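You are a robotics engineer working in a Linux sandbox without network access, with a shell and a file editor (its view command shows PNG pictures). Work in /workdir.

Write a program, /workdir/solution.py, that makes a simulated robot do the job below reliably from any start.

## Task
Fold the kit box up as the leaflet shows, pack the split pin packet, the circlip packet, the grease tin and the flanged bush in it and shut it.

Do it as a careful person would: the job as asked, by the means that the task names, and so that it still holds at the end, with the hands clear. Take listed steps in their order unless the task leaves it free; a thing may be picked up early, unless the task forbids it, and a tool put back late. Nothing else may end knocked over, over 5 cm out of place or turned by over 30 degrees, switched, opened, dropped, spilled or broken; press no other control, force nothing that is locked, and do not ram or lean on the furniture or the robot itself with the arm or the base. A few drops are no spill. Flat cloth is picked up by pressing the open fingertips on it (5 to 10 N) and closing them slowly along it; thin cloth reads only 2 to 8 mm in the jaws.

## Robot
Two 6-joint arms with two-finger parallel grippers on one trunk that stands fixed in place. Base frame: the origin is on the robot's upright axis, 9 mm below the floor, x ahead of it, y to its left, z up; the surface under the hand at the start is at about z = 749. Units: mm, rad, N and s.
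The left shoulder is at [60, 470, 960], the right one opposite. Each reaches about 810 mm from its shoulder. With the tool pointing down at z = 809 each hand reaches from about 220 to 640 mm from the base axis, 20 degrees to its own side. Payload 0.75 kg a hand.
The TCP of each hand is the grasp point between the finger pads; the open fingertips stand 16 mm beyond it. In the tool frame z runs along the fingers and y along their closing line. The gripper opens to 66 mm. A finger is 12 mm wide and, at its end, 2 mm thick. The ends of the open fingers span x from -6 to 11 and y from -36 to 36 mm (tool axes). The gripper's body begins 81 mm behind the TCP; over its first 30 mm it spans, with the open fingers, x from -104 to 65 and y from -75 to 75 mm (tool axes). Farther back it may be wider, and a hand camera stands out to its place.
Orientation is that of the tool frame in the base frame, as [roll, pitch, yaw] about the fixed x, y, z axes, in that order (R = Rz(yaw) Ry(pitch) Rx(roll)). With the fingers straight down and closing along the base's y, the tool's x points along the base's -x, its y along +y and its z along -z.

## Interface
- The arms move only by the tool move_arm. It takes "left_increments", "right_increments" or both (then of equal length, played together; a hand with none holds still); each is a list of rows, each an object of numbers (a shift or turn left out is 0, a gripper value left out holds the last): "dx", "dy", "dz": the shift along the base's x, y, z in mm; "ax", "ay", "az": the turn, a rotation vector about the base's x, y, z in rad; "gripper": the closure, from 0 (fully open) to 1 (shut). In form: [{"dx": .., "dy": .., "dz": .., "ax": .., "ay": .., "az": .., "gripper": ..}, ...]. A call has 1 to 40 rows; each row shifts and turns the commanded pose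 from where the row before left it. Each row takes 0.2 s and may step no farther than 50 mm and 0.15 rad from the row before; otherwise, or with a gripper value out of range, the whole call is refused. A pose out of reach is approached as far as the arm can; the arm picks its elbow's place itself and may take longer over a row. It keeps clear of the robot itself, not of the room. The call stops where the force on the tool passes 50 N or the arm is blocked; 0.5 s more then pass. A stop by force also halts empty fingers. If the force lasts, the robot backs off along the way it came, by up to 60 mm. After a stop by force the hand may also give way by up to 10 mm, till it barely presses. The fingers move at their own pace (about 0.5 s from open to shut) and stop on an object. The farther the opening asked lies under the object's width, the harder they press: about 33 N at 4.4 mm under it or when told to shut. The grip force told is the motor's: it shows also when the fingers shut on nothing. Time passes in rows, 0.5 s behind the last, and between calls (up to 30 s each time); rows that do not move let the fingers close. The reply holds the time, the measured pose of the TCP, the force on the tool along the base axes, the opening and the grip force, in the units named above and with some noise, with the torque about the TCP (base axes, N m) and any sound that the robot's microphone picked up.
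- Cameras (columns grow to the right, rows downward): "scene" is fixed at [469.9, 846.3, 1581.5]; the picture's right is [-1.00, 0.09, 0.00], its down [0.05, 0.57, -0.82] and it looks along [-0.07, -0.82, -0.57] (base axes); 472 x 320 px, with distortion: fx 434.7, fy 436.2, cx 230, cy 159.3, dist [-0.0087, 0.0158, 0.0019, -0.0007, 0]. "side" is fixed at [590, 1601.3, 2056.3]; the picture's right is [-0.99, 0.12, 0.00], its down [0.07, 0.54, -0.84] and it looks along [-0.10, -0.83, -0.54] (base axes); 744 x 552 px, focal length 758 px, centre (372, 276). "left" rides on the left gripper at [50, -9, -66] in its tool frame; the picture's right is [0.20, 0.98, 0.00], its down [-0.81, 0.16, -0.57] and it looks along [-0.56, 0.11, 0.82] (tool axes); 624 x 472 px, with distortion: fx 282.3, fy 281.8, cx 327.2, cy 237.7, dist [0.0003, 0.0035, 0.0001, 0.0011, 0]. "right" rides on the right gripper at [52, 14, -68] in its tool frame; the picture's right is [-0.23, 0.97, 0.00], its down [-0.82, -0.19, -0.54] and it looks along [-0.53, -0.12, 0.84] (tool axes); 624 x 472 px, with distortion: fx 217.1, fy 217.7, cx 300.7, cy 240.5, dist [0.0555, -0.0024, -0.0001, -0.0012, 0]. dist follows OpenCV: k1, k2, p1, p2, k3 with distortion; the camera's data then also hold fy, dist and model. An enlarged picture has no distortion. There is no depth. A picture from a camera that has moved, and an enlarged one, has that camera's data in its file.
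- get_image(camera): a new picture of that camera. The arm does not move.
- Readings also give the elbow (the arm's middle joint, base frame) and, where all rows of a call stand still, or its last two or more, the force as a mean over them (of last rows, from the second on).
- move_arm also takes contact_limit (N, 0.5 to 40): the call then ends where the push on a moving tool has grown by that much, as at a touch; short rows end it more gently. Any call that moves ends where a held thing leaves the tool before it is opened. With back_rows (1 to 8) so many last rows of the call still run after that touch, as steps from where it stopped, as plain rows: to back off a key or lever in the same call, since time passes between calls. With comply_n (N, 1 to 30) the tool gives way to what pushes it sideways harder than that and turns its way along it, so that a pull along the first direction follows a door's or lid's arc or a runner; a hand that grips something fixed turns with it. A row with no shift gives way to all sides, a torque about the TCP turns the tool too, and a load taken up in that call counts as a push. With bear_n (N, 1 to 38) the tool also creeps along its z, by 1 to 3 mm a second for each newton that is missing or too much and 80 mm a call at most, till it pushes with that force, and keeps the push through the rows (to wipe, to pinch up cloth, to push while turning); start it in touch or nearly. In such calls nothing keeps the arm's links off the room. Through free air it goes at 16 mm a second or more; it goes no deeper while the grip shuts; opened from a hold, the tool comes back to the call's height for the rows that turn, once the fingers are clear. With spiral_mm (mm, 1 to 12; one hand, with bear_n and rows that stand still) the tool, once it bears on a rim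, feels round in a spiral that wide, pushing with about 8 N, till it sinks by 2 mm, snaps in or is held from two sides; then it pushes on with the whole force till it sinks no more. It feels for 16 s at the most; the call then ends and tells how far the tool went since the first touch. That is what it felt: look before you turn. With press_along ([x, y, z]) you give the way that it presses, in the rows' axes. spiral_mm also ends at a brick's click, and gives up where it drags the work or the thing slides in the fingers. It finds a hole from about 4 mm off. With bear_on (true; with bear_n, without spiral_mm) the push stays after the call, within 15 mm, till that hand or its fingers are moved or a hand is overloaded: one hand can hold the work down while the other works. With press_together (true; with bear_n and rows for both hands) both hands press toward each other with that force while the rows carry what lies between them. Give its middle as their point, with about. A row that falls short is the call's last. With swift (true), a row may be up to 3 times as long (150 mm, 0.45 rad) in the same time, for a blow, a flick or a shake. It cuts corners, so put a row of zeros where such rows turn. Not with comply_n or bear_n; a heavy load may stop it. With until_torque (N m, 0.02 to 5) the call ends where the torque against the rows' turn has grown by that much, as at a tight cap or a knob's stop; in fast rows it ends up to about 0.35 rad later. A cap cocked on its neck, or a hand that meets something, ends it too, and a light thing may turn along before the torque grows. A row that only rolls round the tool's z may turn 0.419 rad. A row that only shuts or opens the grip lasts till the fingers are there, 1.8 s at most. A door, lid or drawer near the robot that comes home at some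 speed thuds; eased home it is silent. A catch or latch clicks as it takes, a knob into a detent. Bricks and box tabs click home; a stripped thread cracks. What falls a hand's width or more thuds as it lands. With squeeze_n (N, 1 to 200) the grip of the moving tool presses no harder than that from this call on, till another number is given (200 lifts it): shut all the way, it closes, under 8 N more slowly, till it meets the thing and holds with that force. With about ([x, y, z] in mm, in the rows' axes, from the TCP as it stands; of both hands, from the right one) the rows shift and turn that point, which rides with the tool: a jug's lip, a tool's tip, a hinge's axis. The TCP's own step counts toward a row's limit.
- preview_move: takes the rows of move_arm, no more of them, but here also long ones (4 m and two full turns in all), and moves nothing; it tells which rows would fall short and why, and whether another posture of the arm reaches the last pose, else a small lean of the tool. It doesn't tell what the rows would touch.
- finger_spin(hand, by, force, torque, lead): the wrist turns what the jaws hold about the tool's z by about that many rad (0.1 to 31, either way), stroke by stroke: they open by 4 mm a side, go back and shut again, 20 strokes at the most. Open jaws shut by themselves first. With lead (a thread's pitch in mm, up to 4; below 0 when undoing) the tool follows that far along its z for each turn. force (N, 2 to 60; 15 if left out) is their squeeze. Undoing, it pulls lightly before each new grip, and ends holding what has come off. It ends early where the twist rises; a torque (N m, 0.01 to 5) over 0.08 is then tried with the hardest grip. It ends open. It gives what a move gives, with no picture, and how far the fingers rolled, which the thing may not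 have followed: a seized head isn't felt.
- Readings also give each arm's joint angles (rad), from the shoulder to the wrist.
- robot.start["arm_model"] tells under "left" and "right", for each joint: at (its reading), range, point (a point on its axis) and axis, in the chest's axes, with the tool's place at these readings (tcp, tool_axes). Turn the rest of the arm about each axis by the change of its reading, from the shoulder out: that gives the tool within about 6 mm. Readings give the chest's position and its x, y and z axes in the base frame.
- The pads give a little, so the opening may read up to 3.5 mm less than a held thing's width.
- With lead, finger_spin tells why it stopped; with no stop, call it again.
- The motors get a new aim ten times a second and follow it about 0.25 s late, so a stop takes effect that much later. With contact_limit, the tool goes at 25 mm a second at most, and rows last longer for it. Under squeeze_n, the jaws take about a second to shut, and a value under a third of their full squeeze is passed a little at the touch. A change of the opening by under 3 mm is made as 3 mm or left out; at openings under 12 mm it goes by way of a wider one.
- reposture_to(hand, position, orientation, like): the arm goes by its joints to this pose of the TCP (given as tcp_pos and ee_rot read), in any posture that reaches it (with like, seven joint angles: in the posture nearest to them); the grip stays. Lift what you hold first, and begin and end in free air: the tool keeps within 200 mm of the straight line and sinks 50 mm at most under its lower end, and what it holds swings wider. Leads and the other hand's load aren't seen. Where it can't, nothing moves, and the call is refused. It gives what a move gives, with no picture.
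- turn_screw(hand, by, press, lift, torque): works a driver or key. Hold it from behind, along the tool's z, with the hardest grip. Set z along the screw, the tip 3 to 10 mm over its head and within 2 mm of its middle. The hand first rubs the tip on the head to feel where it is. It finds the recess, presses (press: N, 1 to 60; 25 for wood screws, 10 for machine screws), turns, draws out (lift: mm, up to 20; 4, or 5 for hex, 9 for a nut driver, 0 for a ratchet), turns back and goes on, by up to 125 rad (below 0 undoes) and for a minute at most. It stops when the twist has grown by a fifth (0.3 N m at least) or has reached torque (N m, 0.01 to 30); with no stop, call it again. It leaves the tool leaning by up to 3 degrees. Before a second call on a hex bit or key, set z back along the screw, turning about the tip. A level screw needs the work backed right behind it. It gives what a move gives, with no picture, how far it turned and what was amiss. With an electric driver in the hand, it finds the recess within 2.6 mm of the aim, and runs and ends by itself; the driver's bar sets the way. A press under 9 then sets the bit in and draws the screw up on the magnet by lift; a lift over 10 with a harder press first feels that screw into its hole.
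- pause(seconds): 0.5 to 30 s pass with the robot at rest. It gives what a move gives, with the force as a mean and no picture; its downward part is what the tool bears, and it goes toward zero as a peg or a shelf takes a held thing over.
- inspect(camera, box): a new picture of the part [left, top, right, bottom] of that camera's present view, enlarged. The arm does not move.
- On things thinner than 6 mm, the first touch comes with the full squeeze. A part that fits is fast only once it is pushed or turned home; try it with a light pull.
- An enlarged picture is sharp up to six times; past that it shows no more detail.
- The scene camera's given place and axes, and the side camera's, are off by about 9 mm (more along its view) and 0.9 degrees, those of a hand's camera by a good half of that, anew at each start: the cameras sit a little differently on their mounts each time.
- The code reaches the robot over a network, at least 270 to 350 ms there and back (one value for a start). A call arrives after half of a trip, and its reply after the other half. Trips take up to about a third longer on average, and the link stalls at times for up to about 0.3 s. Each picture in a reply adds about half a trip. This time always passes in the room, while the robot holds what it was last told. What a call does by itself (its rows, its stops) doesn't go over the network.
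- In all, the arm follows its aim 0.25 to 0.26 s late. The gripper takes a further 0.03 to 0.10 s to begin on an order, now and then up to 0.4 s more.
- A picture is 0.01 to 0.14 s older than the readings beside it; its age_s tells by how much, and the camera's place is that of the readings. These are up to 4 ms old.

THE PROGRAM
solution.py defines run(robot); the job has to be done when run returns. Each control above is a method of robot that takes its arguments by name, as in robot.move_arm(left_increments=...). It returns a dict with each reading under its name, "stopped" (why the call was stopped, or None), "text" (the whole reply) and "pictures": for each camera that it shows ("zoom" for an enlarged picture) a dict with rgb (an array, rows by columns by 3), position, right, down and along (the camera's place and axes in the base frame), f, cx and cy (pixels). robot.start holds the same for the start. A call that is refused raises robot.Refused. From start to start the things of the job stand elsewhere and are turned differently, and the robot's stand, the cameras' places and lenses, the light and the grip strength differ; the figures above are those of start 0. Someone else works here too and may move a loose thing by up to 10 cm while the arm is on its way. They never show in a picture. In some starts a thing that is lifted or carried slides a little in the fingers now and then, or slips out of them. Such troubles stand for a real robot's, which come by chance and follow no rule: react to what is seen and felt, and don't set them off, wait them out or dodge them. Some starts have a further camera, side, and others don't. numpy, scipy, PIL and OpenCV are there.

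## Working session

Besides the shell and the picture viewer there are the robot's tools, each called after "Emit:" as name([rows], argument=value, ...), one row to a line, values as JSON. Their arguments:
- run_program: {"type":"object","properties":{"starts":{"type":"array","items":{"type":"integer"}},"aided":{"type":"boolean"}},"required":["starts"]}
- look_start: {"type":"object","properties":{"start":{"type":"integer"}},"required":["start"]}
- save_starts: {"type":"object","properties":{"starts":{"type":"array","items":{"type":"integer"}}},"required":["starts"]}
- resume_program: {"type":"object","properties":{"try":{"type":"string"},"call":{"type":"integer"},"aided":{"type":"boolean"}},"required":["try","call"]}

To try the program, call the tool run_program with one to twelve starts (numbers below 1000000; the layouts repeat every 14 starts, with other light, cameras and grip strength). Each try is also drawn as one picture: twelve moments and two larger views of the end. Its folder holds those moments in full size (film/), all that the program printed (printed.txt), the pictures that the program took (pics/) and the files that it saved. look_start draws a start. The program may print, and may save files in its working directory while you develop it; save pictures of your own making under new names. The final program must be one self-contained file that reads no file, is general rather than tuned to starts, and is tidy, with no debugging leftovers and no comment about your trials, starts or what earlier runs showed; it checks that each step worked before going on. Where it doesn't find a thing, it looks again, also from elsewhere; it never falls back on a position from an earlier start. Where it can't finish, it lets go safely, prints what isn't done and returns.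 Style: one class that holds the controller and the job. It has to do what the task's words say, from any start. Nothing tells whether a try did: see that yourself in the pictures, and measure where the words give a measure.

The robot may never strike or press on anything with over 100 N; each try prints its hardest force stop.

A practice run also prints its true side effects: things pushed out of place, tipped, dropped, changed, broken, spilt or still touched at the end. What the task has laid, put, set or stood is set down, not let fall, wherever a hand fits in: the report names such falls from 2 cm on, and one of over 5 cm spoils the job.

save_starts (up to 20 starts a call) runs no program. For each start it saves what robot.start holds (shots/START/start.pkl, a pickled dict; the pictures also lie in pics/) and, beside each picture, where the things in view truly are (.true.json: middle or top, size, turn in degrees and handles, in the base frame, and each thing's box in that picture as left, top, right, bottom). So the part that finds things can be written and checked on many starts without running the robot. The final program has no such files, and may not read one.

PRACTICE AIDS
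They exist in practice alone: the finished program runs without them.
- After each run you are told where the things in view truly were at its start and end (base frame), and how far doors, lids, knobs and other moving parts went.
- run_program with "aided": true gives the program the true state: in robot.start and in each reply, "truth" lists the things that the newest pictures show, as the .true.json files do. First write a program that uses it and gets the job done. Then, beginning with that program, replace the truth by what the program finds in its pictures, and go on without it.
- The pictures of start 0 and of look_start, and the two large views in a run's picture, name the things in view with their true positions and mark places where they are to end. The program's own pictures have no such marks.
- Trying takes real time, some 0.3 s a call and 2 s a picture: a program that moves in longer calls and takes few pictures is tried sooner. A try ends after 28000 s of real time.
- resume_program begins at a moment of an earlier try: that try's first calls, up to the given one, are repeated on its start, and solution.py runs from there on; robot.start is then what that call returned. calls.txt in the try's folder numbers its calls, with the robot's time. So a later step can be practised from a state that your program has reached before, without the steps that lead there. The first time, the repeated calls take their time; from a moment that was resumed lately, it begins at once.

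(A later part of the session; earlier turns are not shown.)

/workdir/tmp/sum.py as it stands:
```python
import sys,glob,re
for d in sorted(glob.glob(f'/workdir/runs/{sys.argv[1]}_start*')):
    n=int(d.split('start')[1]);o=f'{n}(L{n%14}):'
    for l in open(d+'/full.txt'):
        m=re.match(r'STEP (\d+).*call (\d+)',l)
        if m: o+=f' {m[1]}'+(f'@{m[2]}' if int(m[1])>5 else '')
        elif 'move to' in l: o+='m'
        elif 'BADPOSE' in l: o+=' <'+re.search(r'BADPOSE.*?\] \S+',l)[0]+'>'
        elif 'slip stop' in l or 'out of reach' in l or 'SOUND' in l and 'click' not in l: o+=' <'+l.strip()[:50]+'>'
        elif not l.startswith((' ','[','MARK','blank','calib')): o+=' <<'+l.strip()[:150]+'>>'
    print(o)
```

```bash
cd /workdir; python tmp/sum.py 109
```

```text
237(L13): 0 1 2m 3 4 5m 6@247 7@279m 8@345m 9@403 10@445 11@494 12@520 13@546 14@569 <slip stop 21> <<pack part 4 of 4: the right hand has no hold>> 14@604 <<pack part 4 of 4: no part is to be seen>> 14@638 <<pack part 4 of 4: no part is to be seen>> 14@668m 14@702m <slip stop 5> <<pack part 4 of 4: the right hand has no hold>> 14@754 <<pack part 4 of 4: no part is to be seen>> 14@784 <<pack part 4 of 4: no part is to be seen>> 14@815 <<ERROR SystemError('enough') [('run', 8), ('go', 129), ('work', 1310), ('begin', 127)]>>
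239(L1): 0mmmm <<fold the right side: the card would meet the platform>> 0mmmm <<fold the right side: the card would meet the platform>> 0m 0 1 1 2m 3 4 5m 6@617 7@648 <slip stop 16> 9@713m 10@767 10@795 11@830 12@862 13@883 14@906 15@928 <<DONE {'Rbe': 89, 'back': 87, 'Rw': 97, 'lid': 92, 'Rs': 89, 'Lbe': 89, 'top': 87, 'Rfe': 90, 'flap': 88, 'inner': 92}>>
252(L0): 0mmm 1 2m 3 4 5m 6@322 7@357 9@419m 10@478 11@526 12@563 13@588 14@609 15@637 <<DONE {'Rbe': 89, 'back': 87, 'Rw': 97, 'lid': 92, 'Rs': 90, 'Lbe': 89, 'top': 93, 'Rfe': 90, 'Lw': 100, 'flap': 87}>>
253(L1): 0mmm 1 2m 3 4 5m 6@319 7@354 <slip stop 16> 9@409 10@455m 11@516 12@553 <<pack part 2 of 4: the right hand has no hold>> 12@584 13@624 14@648 15@674 <<DONE {'Rbe': 89, 'back': 87, 'lid': 92, 'Rw': 95, 'Rs': 89, 'Lbe': 89, 'top': 88, 'Rfe': 90, 'flap': 87}>>
254(L2): 0m 1 2 3 4 5 6@241 7@275 8@338 9@385 10@432m 11@493 12@529m <slip stop 7> <<pack part 2 of 4: the left hand has no hold>> 12@601 13@639 14@666 15@691 <<DONE {'Rbe': 89, 'back': 88, 'Rw': 99, 'Rs': 90, 'lid': 94, 'Lbe': 89, 'Lfe': 90, 'Rfe': 90, 'top': 92}>>
255(L3): 0mmm 1 2 3m 4 5m 6@306 7@339 <slip stop 11> 8@403 9@448 10@494m <slip stop 11> 10@559 11@590 12@625 13@650 14@682m 15@728 <<DONE {'Rbe': 89, 'back': 88, 'lid': 93, 'Rw': 99, 'Lbe': 89, 'Rs': 89, 'Lw': 100, 'top': 88, 'Ls': 89, 'Rfe': 90}>>
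256(L4): 0mmm 1 2 <<fold the right back ear: a move was stopped in row 1 (right hand): the force on the tool passed its limit at 57 N>> 2 3 4 5m 6@359 7@390 9@448 10@499m 11@559 12@593m 13@639 14@669m 15@712 <<DONE {'Rbe': 89, 'back': 87, 'lid': 92, 'Lbe': 89, 'Rw': 98, 'Rs': 89, 'Lw': 99, 'Ls': 89}>>
257(L5): 0mmm 1 2 3 4 5m 6@264 7@296 8@349 9@397 10@439m 11@498 12@527m 13@566 14@592m 15@638 <<DONE {'Rbe': 89, 'back': 87, 'Rw': 99, 'lid': 92, 'Rs': 89, 'Lbe': 89, 'Lfe': 90, 'Lw': 99}>>
258(L6): 0mmm 1 1 2m 3 4 5m 6@341 7@375 9@433m 10@491 11@542 12@579 13@604 14@628 15@651m <<DONE {'Rbe': 89, 'Rw': 98, 'lid': 93, 'back': 88, 'Rs': 89, 'top': 90, 'Lbe': 89, 'flap': 87, 'inner': 89, 'front': 89}>>
259(L7): 0 1m 2m 3m 4 5m 6@273m 7@319m <slip stop 13> 8@394m 9@450 10@497 11@551 12@579 13@605 14@628 15@653m <<DONE {'Rbe': 89, 'Rw': 99, 'lid': 92, 'Rs': 89, 'back': 87, 'top': 90, 'Rfe': 90, 'Lbe': 89, 'flap': 88, 'inner': 89}>>
260(L8): 0mmm 1 2 3 4 5m 6@324 7@358 <slip stop 1> 9@419 10@468m 11@528 12@566 13@591 14@621 15@652 <<DONE {'Rbe': 89, 'back': 88, 'lid': 94, 'Rw': 96, 'Lbe': 89, 'Rs': 89, 'Lw': 100, 'top': 89, 'Ls': 89}>>
262(L10): 0 1 2m 3 4 5m 6@263 7@300m 8@374 9@426m 10@484 11@538 12@572 13@599 14@622 15@652 <<DONE {'Rbe': 89, 'back': 87, 'lid': 92, 'Rw': 100, 'Rs': 90, 'Lbe': 89, 'top': 94, 'Rfe': 90, 'flap': 87, 'Lw': 101}>>
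```

```bash
cd /workdir; wc -l dev/*.py; grep -n "    def " dev/job.py
```

```text
   662 dev/core.py
   133 dev/dbg.py
    67 dev/flat.py
  1362 dev/job.py
    57 dev/kin.py
   222 dev/see.py
  2503 total
47:    def crease(self, name, along=0, fold=None):
54:    def pointing(self, hand, place, lean, swivel, roll):
61:    def arm_cloud(self, hand, q=None, width=None):
67:    def card_cloud(self, without=(), fold=None):
74:    def room(self, hand, q, width, rigid, card):
100:    def mind_platform(self, folds):
109:    def check_grip(self, hand, low, high):
113:    def postures(self, hand, tips, q=None):
118:    def choose(self, hand, path, options, width=OPEN, rigid=None, card=(), need=-4):
145:    def reach(self, hand, tip, width, height=40):
167:    def away(self, hand):
170:    def lift(self, hand, height=60):
174:    def swept(self, hand, tips, width):
177:    def stand(self, hand, spots, width, rigid=None, card=None):
179:        def path(spot, lean, swivel, roll):
189:    def press(self, hand, tip, width, force=14):
194:    def ease(self, hand, most=33):
198:    def shift(self, target):
213:    def span(self, name, foot, lean, width, flip, along, slant):
218:    def catch(self, name, length, foot, way):
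241:    def prise(self, name, length, alongs, top=36):
245:        def path(*way):
261:    def undercut(self, name, length, alongs):
266:        def path(flip, along, side):
281:    def bend(self, name, length, final, alongs, then=()):
286:        def closing(now, flip, along, slant, lean):
292:        def turning(fold, flip, along, slant):
295:        def path(*way):
312:    def let_back(self, name, way, radius):
321:    def overfold(self, name, alongs, foot, stages, seconds):
325:        def path(*way):
337:    def fold_side(self, name):
353:    def pressing(self, hand):
356:    def clear(self, hand):
362:    def pair(self, hand, path, options, width, rigid, card, partner):
380:    def team_up(self, hand, path, options, width, spots, moving, folds, stance=0, later=NOTHING):
395:    def fold_ear(self, name):
400:        def path(flip, radius, slant):
423:    def follow(self, tip):
427:    def start_front(self):
431:        def sweep(along, lean, slant, twist):
434:        def hold(*way):
437:        def partner(clouds):
479:    def push_front(self):
489:        def path(along, first, more, slant, twist):
523:    def leaning(self, spots, overhang, skew, least=40):
525:        def path(spot, lean, swivel, roll):
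539:    def lean_on(self, *where):
543:    def hooking(self, rigid=None):
548:        def path(flip, along, slant, twist):
555:    def hook(self, tips):
582:    def pinch(self, tips, anew):
606:    def press_ridge(self, planned):
630:    def fold_front(self):
641:    def lock(self, tips, planned, anew):
656:    def check_lock(self):
661:    def carry(self, target):
663:        def path(name, along, flip, slant):
681:    def hold_wall(self):
686:    def fold_wing(self, name):
698:    def raise_back(self):
721:    def lower_lid(self):
729:        def by_top(along, rake, lean, roll):
739:        def by_wall(lean, swivel, roll):
764:    def back_up(self, along):
766:        def path(flip):
777:    def tuck(self, most=102):
782:        def widths(lean):
785:        def path(along, lean, slant):
790:        def go(stage, inward, down):
817:    def press_lid(self):
819:        def path(spot, lean, roll):
839:    def shut(self):
850:    def rehearse(self, action, box):
862:    def margins(self, boxes, points):
871:    def shortfall(self, boxes, wishes):
875:    def crowding(self, boxes, gap):
884:    def best_place(self, steps):
913:    def apart(boxes, box):
916:    def relocate(self, target):
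930:    def map_things(self, tray=True):
937:    def survey(self):
961:    def look_round(self):
968:    def find_rests(self):
982:    def take_stock(self, shots):
995:    def parts_on(self, where, shot):
1007:    def hover(self, hand, place, distance, view=0):
1009:        def path(lean, roll):
1017:    def near(part, others, gap=15):
1020:    def nearest(self, place):
1023:    def scan(self):
1048:    def packed_parts(self):
1052:    def part_cloud(part):
1057:    def flanged(part):
1060:    def ferry(self, part, hands):
1071:        def opening(skew):
1074:        def take(twist, skew, tilt, lean):
1082:        def leave(place, twist, tilt, lean):
1109:    def grasp(self, hand, part, take, width, skew):
1135:    def bring(self, hand, tip):
1141:    def set_down(self, hand, tip):
1147:    def transfer(self, hand, take, leave):
1166:    def way_in(self, hand, part, length):
1174:    def draw_near(self, part):
1176:        def path(twist, side, lean):
1197:    def drag(self, hand, part):
1199:        def path(lean, roll):
1209:    def topple(self, hand, part):
1211:        def path(twist, side, lean):
1223:    def pack(self):
1266:    def count_in(self, part, slot):
1271:    def let_go(self):
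1284:    def review(self, view=0):
1297:    def work(self):
1322:    def run(self):
1335:    def steps(self):
1337:        def panel(name, action, angle, *wishes):
```

```bash
cd /workdir; sed -n 925,1362p dev/job.py
```

```text
            else:
                self.shift(target)
                if self.apart(self.box, target) > max(.6 * gap, 25):
                    self.fold_wing(('wing', 1))

    def map_things(self, tray=True):
        """The points that the hands keep clear of."""
        self.things = put(self.leaflet, [LEAFLET * [x, up, up] for x in np.linspace(-1, 1, 19) for up in np.linspace(0, 1, 14)])
        if tray:
            filled = np.r_[border(TRAY, 10)[0] + 9 * EZ, lattice([(-84, 84), (-102, 102), (18, 18)], 21)]
            self.things = np.r_[self.things, put(self.tray, filled)]

    def survey(self):
        """Calibrates the arms and the cameras on the flat blank, and finds the tray and the leaflet."""
        shots, zero, mount = [self.shoot(hand) for hand in HANDS], dict(self.zero), dict(self.mount)
        self.swing(LEFT, self.rest[LEFT])
        for left in (2, 1, 0):
            try:
                self.find_blank()
                self.take_stock(shots + self.calibrate())
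                break
            except RuntimeError as error:
                if not left:
                    raise
                print(f'survey: {error}')
                self.zero, self.mount = dict(zero), dict(mount)
                shots = list(self.look_round())
        self.find_rests()
        for camera in list(self.fixed):
            shot = self.shoot(camera, put(self.box, (0, 50, 0)), 240)
            if self.align(shot, .04):
                self.fixed[camera] = shot['pose']
            else:
                print('no fit', camera)  # dev
                del self.fixed[camera]

    def look_round(self):
        for hand, side in HANDS.items():
            for waist in (1, .6, .2):
                self.swing(hand, np.array([side * waist, -.2, 1.5, 0, 1.75, 0]))
                yield self.shoot(hand)
            self.swing(hand, self.rest[hand])

    def find_rests(self):
        """Turns each resting arm out of the fixed cameras' view of the box."""
        marks, eyes = put(self.box, lattice([(-150, 150), (-170, 290), (0, 0)], 60)), [eye[:3, 3] for eye in self.fixed.values()]
        for hand, side in HANDS.items():
            options = []
            for waist, stoop in zip((*np.linspace(self.rest[hand][0], -.25 * side, 4), -.25 * side, -.5 * side), (0, 0, 0, 0, .4, .4)):
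                q = np.r_[waist, self.rest[hand][1:] + (stoop, 0, 0, -stoop, 0)]
                cloud = self.arm_cloud(hand, q)[:, None]
                hidden = sum((norm(np.cross(cloud - eye, unit(marks - eye)), axis=2).min(0) < 40).mean() for eye in eyes)
                if not options or self.room(hand, q, OPEN, self.things, ())[0] > 30:
                    options.append((hidden + .05 * len(options), q))
            self.rest[hand] = min(options, key=lambda option: option[0])[1]
            self.swing(hand, self.rest[hand])

    def take_stock(self, shots):
        for shot in shots:
            shot['pose'] = self.tip_at(shot['name'], shot['q']) @ inv(TIP) @ self.mount[shot['name']]
        taken = [(put(self.box, (0, y, 0)), 185) for y in (-100, 0, 100, 200)]
        self.leaflet, self.tray = self.find_leaflet(shots), self.find_tray(shots, self.box, 550, taken)
        if self.leaflet is None or self.tray is None:
            raise RuntimeError('the tray or the leaflet is not to be seen')
        self.edge = pose(rz(heading(self.box + self.tray + self.leaflet)), put(self.box, (0, -178, 0)))
        self.parts, self.packed = [], {}
        self.map_things()

    # ------------------------------------------------------------------ packing

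    def parts_on(self, where, shot):
        """The parts that a picture shows in the box, on the tray, or on the tray and the bench round it."""
        ground, outside = raised(self.tray, TRAY_FLOOR), (np.abs(GRID) - TRAY)[..., :2].max(2)
        zones = [outside < 2]
        if where == 'box':
            ground, zones = raised(self.box, CARD), [(np.abs(GRID - 3 * EY) < (99, 65, 1)).all(2)]
        elif where == 'bench':
            card = cv2.resize(cv2.dilate(self.shadow(shot, self.fold).astype('u1'), disc(1)), shot['free'].shape[::-1])
            shot, zones = dict(shot, free=shot['free'] * (1 - card)), [outside < 9, outside > -7]
        parts = [dict(part, where=where) for part in self.find_parts(shot, ground, zones)]
        return [part for part in parts if part['frame'][0, 3] > 190 and self.margins(part['frame'][None], np.zeros((1, 3)))['leaflet'] > 10]

    def hover(self, hand, place, distance, view=0):
        """A picture of a place from above; the views differ in how the hand is turned."""
        def path(lean, roll):
            return [pose(self.pointing(hand, place, lean, 0, roll), place) @ pose(place=(distance / 6, 0, -distance))]
        self.clear(OTHER[hand])
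        options = ranked(costs(range(0, 41, 5), .2), costs(range(-90, 91, 30), .06, (0, 60, -60)[view % 3]))
        self.reach(hand, path(*self.choose(hand, path, options))[0], OPEN, 0)
        return self.shoot(hand)

    @staticmethod
    def near(part, others, gap=15):
        return [other for other in others if norm((other['frame'] - part['frame'])[:2, 3]) < gap]

    def nearest(self, place):
        return min(HANDS, key=lambda hand: norm(place - self.shoulder[hand]))

    def scan(self):
        """Finds the parts that are still to be packed: on the tray, on the bench or astray in the box."""
        place, missing = self.tray[:3, 3], len(SLOTS) - len(self.packed)
        shot = self.hover(self.nearest(place), place, 290, self.attempt)
        self.log('scan', [shot])
        tray = self.find_tray([shot], self.tray, 300)
        self.tray = self.tray if tray is None else tray
        parts = self.parts_on('tray', shot)
        if sum(part['whole'] for part in parts) < missing:
            parts += self.parts_on('tray', self.hover(self.nearest(place), place, 290, self.attempt + 1))
            parts.sort(key=lambda part: (not part['whole'], -part['sides'].prod()))
            parts = [part for count, part in enumerate(parts) if not self.near(part, parts[:count], 25)]
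        parts.sort(key=lambda part: (not part['round'], norm(part['frame'][:2, 3])))
        if len(parts) < missing:
            between = .6 * place + .4 * self.box[:3, 3]
            astray = [part for part in self.parts_on('bench', self.hover(self.nearest(between), between, 290, self.attempt))
                      + self.parts_on('bench', shot) if not self.near(part, parts, 25)]
            parts += sorted(astray, key=lambda part: norm(part['frame'][:3, 3] - between))[:1]
            inside = self.parts_on('box', self.hover(RIGHT, self.box[:3, 3], 220, self.attempt))
            parts[:0] = [part for part in inside if len(inside) > len(self.packed) and not self.near(part, self.packed_parts())]
        self.parts = parts[:missing]
        if not parts:
            raise RuntimeError('no part is to be seen')
        self.note('scan', round(self.share, 2), [(part['frame'][:2, 3].round(), part['sides'].round(), part['round'], part['where']) for part in self.parts])

    def packed_parts(self):
        return [dict(part, frame=self.box @ part['frame']) for part in self.packed.values()]

    @staticmethod
    def part_cloud(part):
        ring = border(part['sides'] / 2, 4)[0]
        return put(part['frame'], (unit(ring) * part['sides'][1] / 2 if part['round'] else ring) + PART_HEIGHT * EZ)

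    @staticmethod
    def flanged(part):
        return part['round'] and part['sides'].mean() < 45

    def ferry(self, part, hands):
        """The hand, and its poses, that best take a part from where it lies to a free place in the box."""
        others = [self.part_cloud(other) for other in self.parts[1:] + self.packed_parts()]
        card, plans, spare = np.concatenate([self.card_cloud(), *others]), [], self.spare
        free = [slot for slot in range(len(SLOTS)) if slot not in self.packed]
        free = [slot for slot in free if (slot < 2) == part['round']] or free
        taken = put(inv(self.box), np.concatenate([1e3 * EX[None], *others]))[:, :2]
        places = {(slot, shift): abs(shift) / 9 + slot % 2 * (6 if slot < 2 else 0)
                  - 3 * min(0, (np.abs(taken - SLOTS[slot] - (0, shift)) - part['sides'] / 2).max(1).min())
                  for slot in free for shift in ((0,) if slot < 2 else (0, 9, 18, -9))}

        def opening(skew):
            return min((part['sides'][0] + 12) / np.cos(rad(skew)) + abs(skew) / 6, OPEN)

        def take(twist, skew, tilt, lean):
            tip = part['frame'] @ pose(rz(rad(twist + skew))) @ held((0, 0, 0), tilt, 1, lean)
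            ends = put(inv(self.tray) @ tip, [(x, y * opening(skew), 0) for x in (-6, 6) for y in (-.5, .5)])
            outside = (np.abs(ends) - TRAY)[:, :2].max(1)
            ground = np.where((-11 < outside) & (outside < 20), 11, TRAY_FLOOR + FLANGE * self.flanged(part))
            tip = raised(tip, max((ground + 2 - ends[:, 2]).max(), 5))
            return [tip, backed(tip, 90), raised(tip, 70)]

        def leave(place, twist, tilt, lean):
            spot = np.r_[SLOTS[place[0]], CARD] + place[1] * EY
            tip = self.box @ pose(rz(rad(twist)), spot) @ held((0, 0, 7 + abs(tilt) / 4), tilt, 1, lean)
            return [tip, raised(tip, 70)]
        twists, skews = (range(0, 360, 30), (0,)) if part['round'] else ((0, 180), (-12, 0, 12))
        grips = ranked(costs(twists), costs(skews, .3), costs(range(-15, 16, 5), .6), costs(range(-40, 41, 5), .2))
        grips = [(cost, grip) for cost, grip in grips
                 if take(*grip)[0][2, 3] - self.box[2, 3] + .38 * abs(grip[2]) - .07 * abs(grip[3]) < TRAY_FLOOR + PART_HEIGHT - 1]
        for hand in hands:
            self.spare, rigid = 18, self.arm_cloud(OTHER[hand], self.rest[OTHER[hand]])
            try:
                _, skew, tilt, lean = first = self.choose(hand, take, grips, opening(0), rigid, card)
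                turns = (0, -15, 15, -30, 30, -45, 45) if part['round'] else (0, -6, 6)
                options = ranked(places, {half + twist + skew / 4: abs(twist) / turns[-1] for half in (0, 180) for twist in turns},
                                 costs(range(tilt - 10, tilt + 11, 5), .5, tilt), costs(range(lean - 20, lean + 21, 5), .3, lean))
                last = self.choose(hand, leave, options, opening(0) - 4, rigid, card, 0)
            except RuntimeError:
                continue
            start, end = take(*first)[0], leave(*last)[0]
            low = put(end @ inv(start) @ part['frame'], border(part['sides'] / 2, 10)[0])[:, 2].min() - self.box[2, 3] - CARD
            plans.append((self.spare - np.abs(first[1:]) @ (.3, .6, .2), self.spare, hand, start, raised(end, -low), opening(skew), skew, last[0][0]))
        if not plans:
            raise RuntimeError('no hand can take the part to the box')
        _, least, *plan = max(plans, key=lambda plan: plan[0])
        self.spare = min(spare, least)
        return plan

    def grasp(self, hand, part, take, width, skew):
        """Shuts the fingers on a part; one that is caught by its flange or askew is taken anew."""
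        self.squeeze = 12 if part['round'] else 9
        self.reach(hand, raised(take, 25), width, 0)
        self.move(hand, take, speed=30, free=False)
        self.move(hand, width=0, free=False)
        self.wait(1)
        self.tell('grip', hand)
        caught = self.now[hand + '_gripper_width']
        for rise in (3, 6):
            if self.flanged(part) and self.now[hand + '_gripper_width'] > 35.5:
                self.move(hand, width=width, free=False)
                self.move(hand, raised(take, rise), speed=10, free=False)
                self.move(hand, width=0, free=False)
                self.wait(1)
                self.tell('grip', hand)
        if skew and caught > part['sides'][0] + 3.5:
            angle = np.sign(skew) * min(2.6 * (caught + 2 - part['sides'][0]), 28)
            self.move(hand, pose(rz(rad(angle)) @ take[:3, :3], take[:3, 3]), speed=20, free=False)
            if self.now[hand + '_gripper_width'] > caught - 4:
                self.move(hand, width=width, free=False)
            self.move(hand, take, speed=20, free=False)
            self.move(hand, width=0, free=False)
            self.wait(1)
            self.tell('grip', hand)

    def bring(self, hand, tip):
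        self.check_grip(hand, 10, OPEN)
        self.move(hand, raised(self.wanted(hand), 30), speed=50, push=(0, 0, 0), free=False)
        self.check_grip(hand, 10, OPEN)
        self.reach(hand, raised(tip, 55), 0, 15)

    def set_down(self, hand, tip):
        self.move(hand, raised(tip, 50))
        self.check_grip(hand, 10, OPEN)
        self.move(hand, tip, speed=25, push=-2 * EZ)
        self.tell('laid', hand)

    def transfer(self, hand, take, leave):
        """Lays a part down at a pose given in the box; if the hand does not get down there, it brings the part back."""
        try:
            self.bring(hand, self.box @ leave)
            with contextlib.suppress(RuntimeError):
                self.look()
            target = self.box @ leave
            self.set_down(hand, target)
            if (self.tip(hand) - target)[2, 3] > 12:
                raise RuntimeError('something is in the way')
        except RuntimeError:
            target = take
            self.bring(hand, take)
            self.set_down(hand, take)
        self.move(hand, width=self.now[hand + '_gripper_width'] + 8, push=(0, 0, 0), free=False)
        self.move(hand, raised(target, 75), speed=60)
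        if target is take:
            raise RuntimeError('the part did not go into the box')

    def way_in(self, hand, part, length):
        """A shift of a part toward a hand that keeps it on the tray."""
        start = part['frame'][:3, 3]
        end = start + length * unit((self.shoulder[hand] - start) * [1, 1, 0])
        if part['where'] == 'tray':
            end = put(self.tray, np.clip(put(inv(self.tray), end), np.r_[45 - TRAY[:2], 0], np.r_[TRAY[:2] - 45, 50]))
        return pose(place=end - start)

    def draw_near(self, part):
        """Takes a far part by its near end and slides it within reach."""
        def path(twist, side, lean):
            grip = held((0, side * (part['sides'][1] / 2 - 13) * (not part['round']), 10), 0, 1, side * lean)
            tip = part['frame'] @ pose(rz(rad(twist))) @ grip
            return [tip, self.way_in(hand, part, 80) @ tip, raised(tip, 25)]
        twists = costs(range(0, 360, 30)) if part['round'] else {half + skew: abs(skew) / 3 for half in (0, 180) for skew in (-10, 0, 10)}
        for hand in HANDS:
            try:
                way = self.choose(hand, path, ranked(twists, FLIPS, costs(range(20, 46, 5), .1)), rigid=NOTHING, card=self.card_cloud())
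                break
            except RuntimeError:
                continue
        else:
            return self.drag(self.nearest(part['frame'][:3, 3]), part)
        start, end, _ = path(*way)
        self.clear(OTHER[hand])
        self.grasp(hand, part, start, OPEN, 0)
        self.move(hand, raised(start, 2), raised(end, 2), end, speed=30, free=False)
        self.tell('drawn', hand)
        self.move(hand, width=OPEN, free=False)
        self.move(hand, raised(end, 60))

    def drag(self, hand, part):
        """Drags a part by its top, only a short way since the tray may come along."""
        def path(lean, roll):
            place = put(part['frame'], (0, 0, PART_HEIGHT + 3))
            tip = pose(self.pointing(hand, place, lean, 0, roll), place)
            return [tip, self.way_in(hand, part, 35) @ tip, raised(tip, 50)]
        self.clear(OTHER[hand])
        tips = path(*self.choose(hand, path, ranked(costs(range(0, 61, 10), .1), costs((0, 180))), 20, card=self.card_cloud()))
        self.press(hand, tips[0], 20, 4)
        self.move(hand, tips[1], speed=40)
        self.lift(hand)

    def topple(self, hand, part):
        """Tips a part that stands on edge over till it falls flat."""
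        def path(twist, side, lean):
            edge = part['frame'] @ pose(rz(rad(twist))) @ pose(place=9 * side * EX)
            tips = [edge @ pose(ry(rad(side * tilt))) @ held((-9 * side, 0, 28), 0, 1, lean) for tilt in (0, 20, 40)]
            return [*tips, backed(tips[-1], 60), raised(tips[0], 50)]
        tips = path(*self.choose(hand, path, ranked(costs((0, 180)), FLIPS, costs(range(-40, 41, 10), .2)), 40, card=self.card_cloud()))
        self.squeeze = 8
        self.reach(hand, tips[0], 50)
        self.move(hand, width=0, free=False)
        self.move(hand, *tips[1:3], speed=25, free=False)
        self.move(hand, width=28, free=False)
        self.move(hand, tips[3], speed=40)

    def pack(self):
        part = self.parts[0]
        if part['where'] == 'box' and self.attempt > 5:
            return self.count_in(part, min(set(range(len(SLOTS))) - set(self.packed),
                                           key=lambda slot: norm(put(self.box, (*SLOTS[slot], 0)) - part['frame'][:3, 3])))
        self.map_things(tray=False)
        try:
            hand, take, *_ = self.ferry(part, HANDS)
        except RuntimeError:
            if self.dry or part['where'] == 'box':
                raise
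            self.parts = []
            return self.draw_near(part)
        if self.dry:
            return
        self.clear(OTHER[hand])
        self.reach(hand, backed(take, 90), OPEN, 0)
        shot = self.shoot(hand)
        self.log('near', [shot])
        near = self.near(part, self.parts_on(part['where'], shot), 25)
        if not near and self.attempt < 2:
            raise RuntimeError('the part is not where it was')
        near = near or [part]
        if near[0]['whole'] and near[0]['sides'][0] < 26 and self.attempt < 4:
            self.parts = []
            return self.topple(hand, near[0])
        if near[0]['whole']:
            axes, part = part['frame'][:3, :3], dict(near[0], round=(part if part['whole'] else near[0])['round'])
            part['frame'] = pose(axes, part['frame'][:3, 3]) if part['round'] else part['frame']
        self.note('part', part['frame'][:2, 3], part['sides'], near[0]['whole'])
        hand, take, leave, width, skew, slot = self.ferry(part, [hand])
        self.grasp(hand, part, take, width, skew)
        leave = inv(self.box) @ leave
        self.transfer(hand, take, leave)
        self.move(hand, width=OPEN)
        shot, part = self.shoot(hand), dict(part, frame=self.box @ leave @ inv(take) @ part['frame'])
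        self.log('laid', [shot])
        near = self.near(part, self.parts_on('box', shot), 20) or self.near(part, self.parts_on('box', self.hover(RIGHT, self.box[:3, 3], 220)), 20)
        if not near:
            raise RuntimeError('the part is not seen in the box')
        self.note('seen', put(inv(self.box), near[0]['frame'][:3, 3]), near[0]['sides'])
        self.count_in(dict(part, frame=near[0]['frame']), slot)

    def count_in(self, part, slot):
        self.packed, self.parts = {**self.packed, slot: dict(part, frame=inv(self.box) @ part['frame'])}, self.parts[1:]

    # ------------------------------------------------------------------ the whole job

    def let_go(self):
        """Frees the hands, last the one that holds the box down."""
        for hand in sorted(HANDS, key=self.pressing):
            width = min(self.now[hand + '_gripper_width'] + (15 if self.fast or hand == LEFT else OPEN), OPEN)
            for way in (backed(raised(self.tip(hand), 25), 35), raised(self.tip(hand), 50)):
                try:
                    self.move(hand, self.tip(hand), push=(0, 0, 0), free=False)
                    self.move(hand, raised(self.wanted(hand), 5), width=width, free=False)
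                    self.withdraw(hand, way, speed=40)
                    break
                except (RuntimeError, self.robot.Refused) as error:
                    print(f'letting go: {error}')

    def review(self, view=0):
        """Takes the hands away and sees anew how the box stands."""
        self.let_go()
        self.parts = []
        self.map_things()
        with contextlib.suppress(RuntimeError):
            self.look()
        for hand in HANDS:
            self.clear(hand)
        shots = self.glance() + [self.hover(RIGHT, put(self.box, (0, 60, 30)), 240, view)]
        self.refit(shots)
        self.check_lock()

    def work(self):
        """Goes on with the first step that is not done, and returns the names of those left."""
        steps, tries, upsets = self.steps(), [], 0
        while True:
            try:
                if upsets:
                    self.review(upsets - 1)
                left = [step for step in steps if not step[3]()]
                if not left or tries.count(left[0][0]) == 8:
                    return [step[0] for step in left]
                name, action = left[0][:2]
                self.attempt, upsets = tries.count(name), 0
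                tries.append(name)
                self.begin(steps.index(left[0]), name)
                if action is type(self).pack and not self.parts:
                    self.scan()
                self.relocate(self.best_place(left))
                action(self)
                self.map_things()
            except (RuntimeError, ValueError, self.robot.Refused) as error:
                print(f'{tries[-1]}: {error}')
                upsets += 1
                if upsets > 3:
                    return [step[0] for step in steps if not step[3]()]

    def run(self):
        left = ['find the box, the tray and the leaflet']
        try:
            self.survey()
            left = self.work()
            if left:
                self.let_go()
            for hand in HANDS:
                self.clear(hand)
        except (RuntimeError, self.robot.Refused) as error:
            print(error)
        print('Not done: ' + ', '.join(left) if left else 'The box is folded, packed and shut.')

    def steps(self):
        """The job: for each step its name, its action, where it wants the box, and its check."""
        def panel(name, action, angle, *wishes):
            return (f"fold the {'right' if name[1] > 0 else 'left'} {name[0]}", lambda job: action(job, name), wishes,
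                    lambda: self.fold[name] > angle and (name[0] != 'side' or name in self.squared))
        kind = type(self)
        return [
            panel(('side', 1), kind.fold_side, 68, ('platform', 150, 10, 225), ('platform', 146, -128, 190), (RIGHT, 0, 0, -500)),
            panel(('side', -1), kind.fold_side, 68, (RIGHT, -150, 0, -565), ('tray', -150, 0, 40), ('platform', 110, -128, 190)),
            panel(('back ear', 1), kind.fold_ear, 62, ('platform', 110, 68, 280), ('platform', -80, -100, 280), (LEFT, -80, -100, -650)),
            panel(('back ear', -1), kind.fold_ear, 62, (RIGHT, -110, 68, -530), ('platform', -80, -100, 290), (LEFT, -80, -100, -650)),
            panel(('front ear', 1), kind.fold_ear, 62, ('platform', 110, -68, 272), (LEFT, -80, -100, -670)),
            panel(('front ear', -1), kind.fold_ear, 62, (RIGHT, -110, -68, -530), ('platform', -40, -160, 280), (LEFT, -80, -160, -650)),
            ('crease the front wall', kind.start_front,
             [('platform', 96, -165, 194), ('platform', -120, -200, 280), ('edge', 0, -175, 0), (RIGHT, 0, -145, -565), (LEFT, -85, -150, -675)],
             lambda: sum(self.fold[name] for name in FRONT) > 24),
            ('lock the front wall', kind.fold_front,
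             [('platform', 96, -165, 198), ('platform', -120, -200, 245), (LEFT, -80, 0, -750), (RIGHT, 40, -70, -540)],
             lambda: 'front' in self.fast),
            panel(('wing', 1), kind.fold_wing, 87, ('platform', 138, 200, 260), (RIGHT, 0, 200, -440), ('leaflet', 138, 200, 70)),
            panel(('wing', -1), kind.fold_wing, 87, (RIGHT, -138, 200, -560), ('tray', -138, 200, 40), ('leaflet', -138, 200, 70)),
            ('raise the back wall', kind.raise_back,
             [(RIGHT, 0, 294, -560), ('leaflet', 0, 294, 70), (LEFT, -100, 0, -690), (LEFT, -400, 0, -740)],
             lambda: ('wing', 1) in self.fast and self.fold['back'] + self.fold['lid'] > 33),
            *[(f'pack part {count} of 4', kind.pack, [(LEFT, 0, 0, -670)] * (norm(self.tray[:2, 3] - self.shoulder[RIGHT][:2]) > 640).item(),
               lambda count=count: len(self.packed) >= count) for count in (1, 2, 3, 4)],
            ('shut the lid', kind.shut, [(LEFT, -55, -63, -680), ('platform', -55, -180, 230), (RIGHT, 0, 200, -520)],
             lambda: self.fold['back'] + self.fold['lid'] > 174)]
```

```bash
cd /workdir; cat tmp/st.py; python tmp/st.py 109 14 . 237 | cut -c1-260 | head -120
```

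```text
import sys,re,glob
# st.py run step(s) pattern [starts]: lines of full.txt within these steps
steps=sys.argv[2].split(',');pat=re.compile(sys.argv[3])
for d in sorted(glob.glob(f'/workdir/runs/{sys.argv[1]}_start*')):
    n=d.split('start')[1]
    if sys.argv[4:] and n not in sys.argv[4:]: continue
    on=False;print('==',n)
    for l in open(d+'/full.txt'):
        m=re.match(r'STEP (\d+).*call (\d+)',l)
        if m: on=m[1] in steps or '@'+m[2] in steps
        elif on and pat.search(l):
            l=re.sub(r'-?\d+\.\d*',lambda x:str(round(float(x[0]))) if not x[0].startswith('0.') or len(x[0])<4 else x[0],l)
            print(re.sub(r'\[ ','[',' '.join(l.split())).replace(' y0 t0','').replace(' y-0 t0','').replace('box[0 0 0]','')[:200])
== 237
choose l (180, 0, 0, -40) limits 9
{'limits': 1080}
choose r (180, 0, 5, 0) limits 14
choose r ((3, 0), 174, 5, 0) card 6
part [466 -70] [44 52] True
choose r (180, 0, 5, 0) limits 14
choose r ((3, 0), 174, 5, 0) card 7
[577] grip: box[0 1 0] | r [-222 47 12] e[1 -2 -3 ] F[3 -1 1] w41 g7
slip stop 21
[583] look 0.57 BAD Rbe 77/86: 
pack part 4 of 4: the right hand has no hold
[592] look 0.63: box[0 -1 0]
choose r (0, 0) 18
[604] review: 
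choose r (10, 60) 18
choose r (10, -60) 18
choose r (0, 60) 18
choose r (0, 60) 18
pack part 4 of 4: no part is to be seen
[629] look 0.56: box[-1 0 0]
choose r (0, 0) 18
[638] review: box[0 -1 0]
choose r (5, -60) 18
choose r (5, 0) 18
choose r (0, -60) 18
choose r (0, -60) 18
pack part 4 of 4: no part is to be seen
[658] look 0.59: box[0 -1 0]
choose r (0, 0) 18
[668] review: 
choose r (5, 0) 18
choose r (5, 60) 18
choose r (0, 0) 18
choose r (0, 0) 18
scan 0.67 [(array([379, -174]), array([25, 45]), True, 'box')]
move to [350 -236] -125 [3, (3, 4), (3, 6)]
choose r (('side', -1), 0, 1, 15) 18
[685] carried: box[-18 42 0] y-2 t0 | r [-120 45 28] e[3 0 -2 ] F[3 -1 -1] w2 g17
[689] look 0.64: box[0 -1 0] y-1 t0
choose l (0, 0, 10, 40) limits -1
{'limits': 2520}
choose r (270, 0, 0, -5) limits 8
choose r ((3, 9), 225, 0, -5) card 17
choose r (0, -1, -30) card 3
choose r (5, 60) 18
choose r (5, -60) 18
choose r (0, 60) 18
choose r (0, 60) 18
scan 0.72 [(array([420, -193]), array([39, 49]), True, 'box')]
move to [326 -236] -145 [4, (2, 4), (3, 5)]
choose r (('side', -1), 0, -1, 0) 18
[718] carried: box[13 -16 0] y-20 t0 | r [-84 16 27] e[2 0 -3] F[-4 1 -2] w2 g17
[722] look 0.64: box[-1 0 0]
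{'limits': 876}
choose r (30, 0, 0, 0) card 5
choose r ((3, -9), 135, 5, 0) card 13
part [420 -193 ] [39 49] True
choose r (30, 0, 0, 0) card 5
choose r ((3, -9), 135, 5, 0) card 13
[732] grip: box[-14 -2 0] y1 t0 Lbe=88 | r [-114 18 27] e[-10 2 16] F[-1 -1 22] w23 g11
slip stop 5
pack part 4 of 4: the right hand has no hold
[742] look 0.56: box[0 -1 0] back=38
choose r (0, 0) 18
[754] review: 
choose r (10, -60) 18
choose r (10, 0) 18
choose r (0, -60) 18
choose r (0, -60) 18
pack part 4 of 4: no part is to be seen
[775] look 0.59: 
choose r (0, 0) 18
[784] review: box[-1 0 0]
choose r (5, 0) 18
choose r (5, 60) 18
choose r (0, 0) 18
choose r (0, 0) 18
pack part 4 of 4: no part is to be seen
[806] look 0.56: 
choose r (0, 0) 18
[815] review: box[-1 1 0]
ERROR SystemError('enough') [('run', 8), ('go', 129), ('work', 1310), ('begin', 127)]
```

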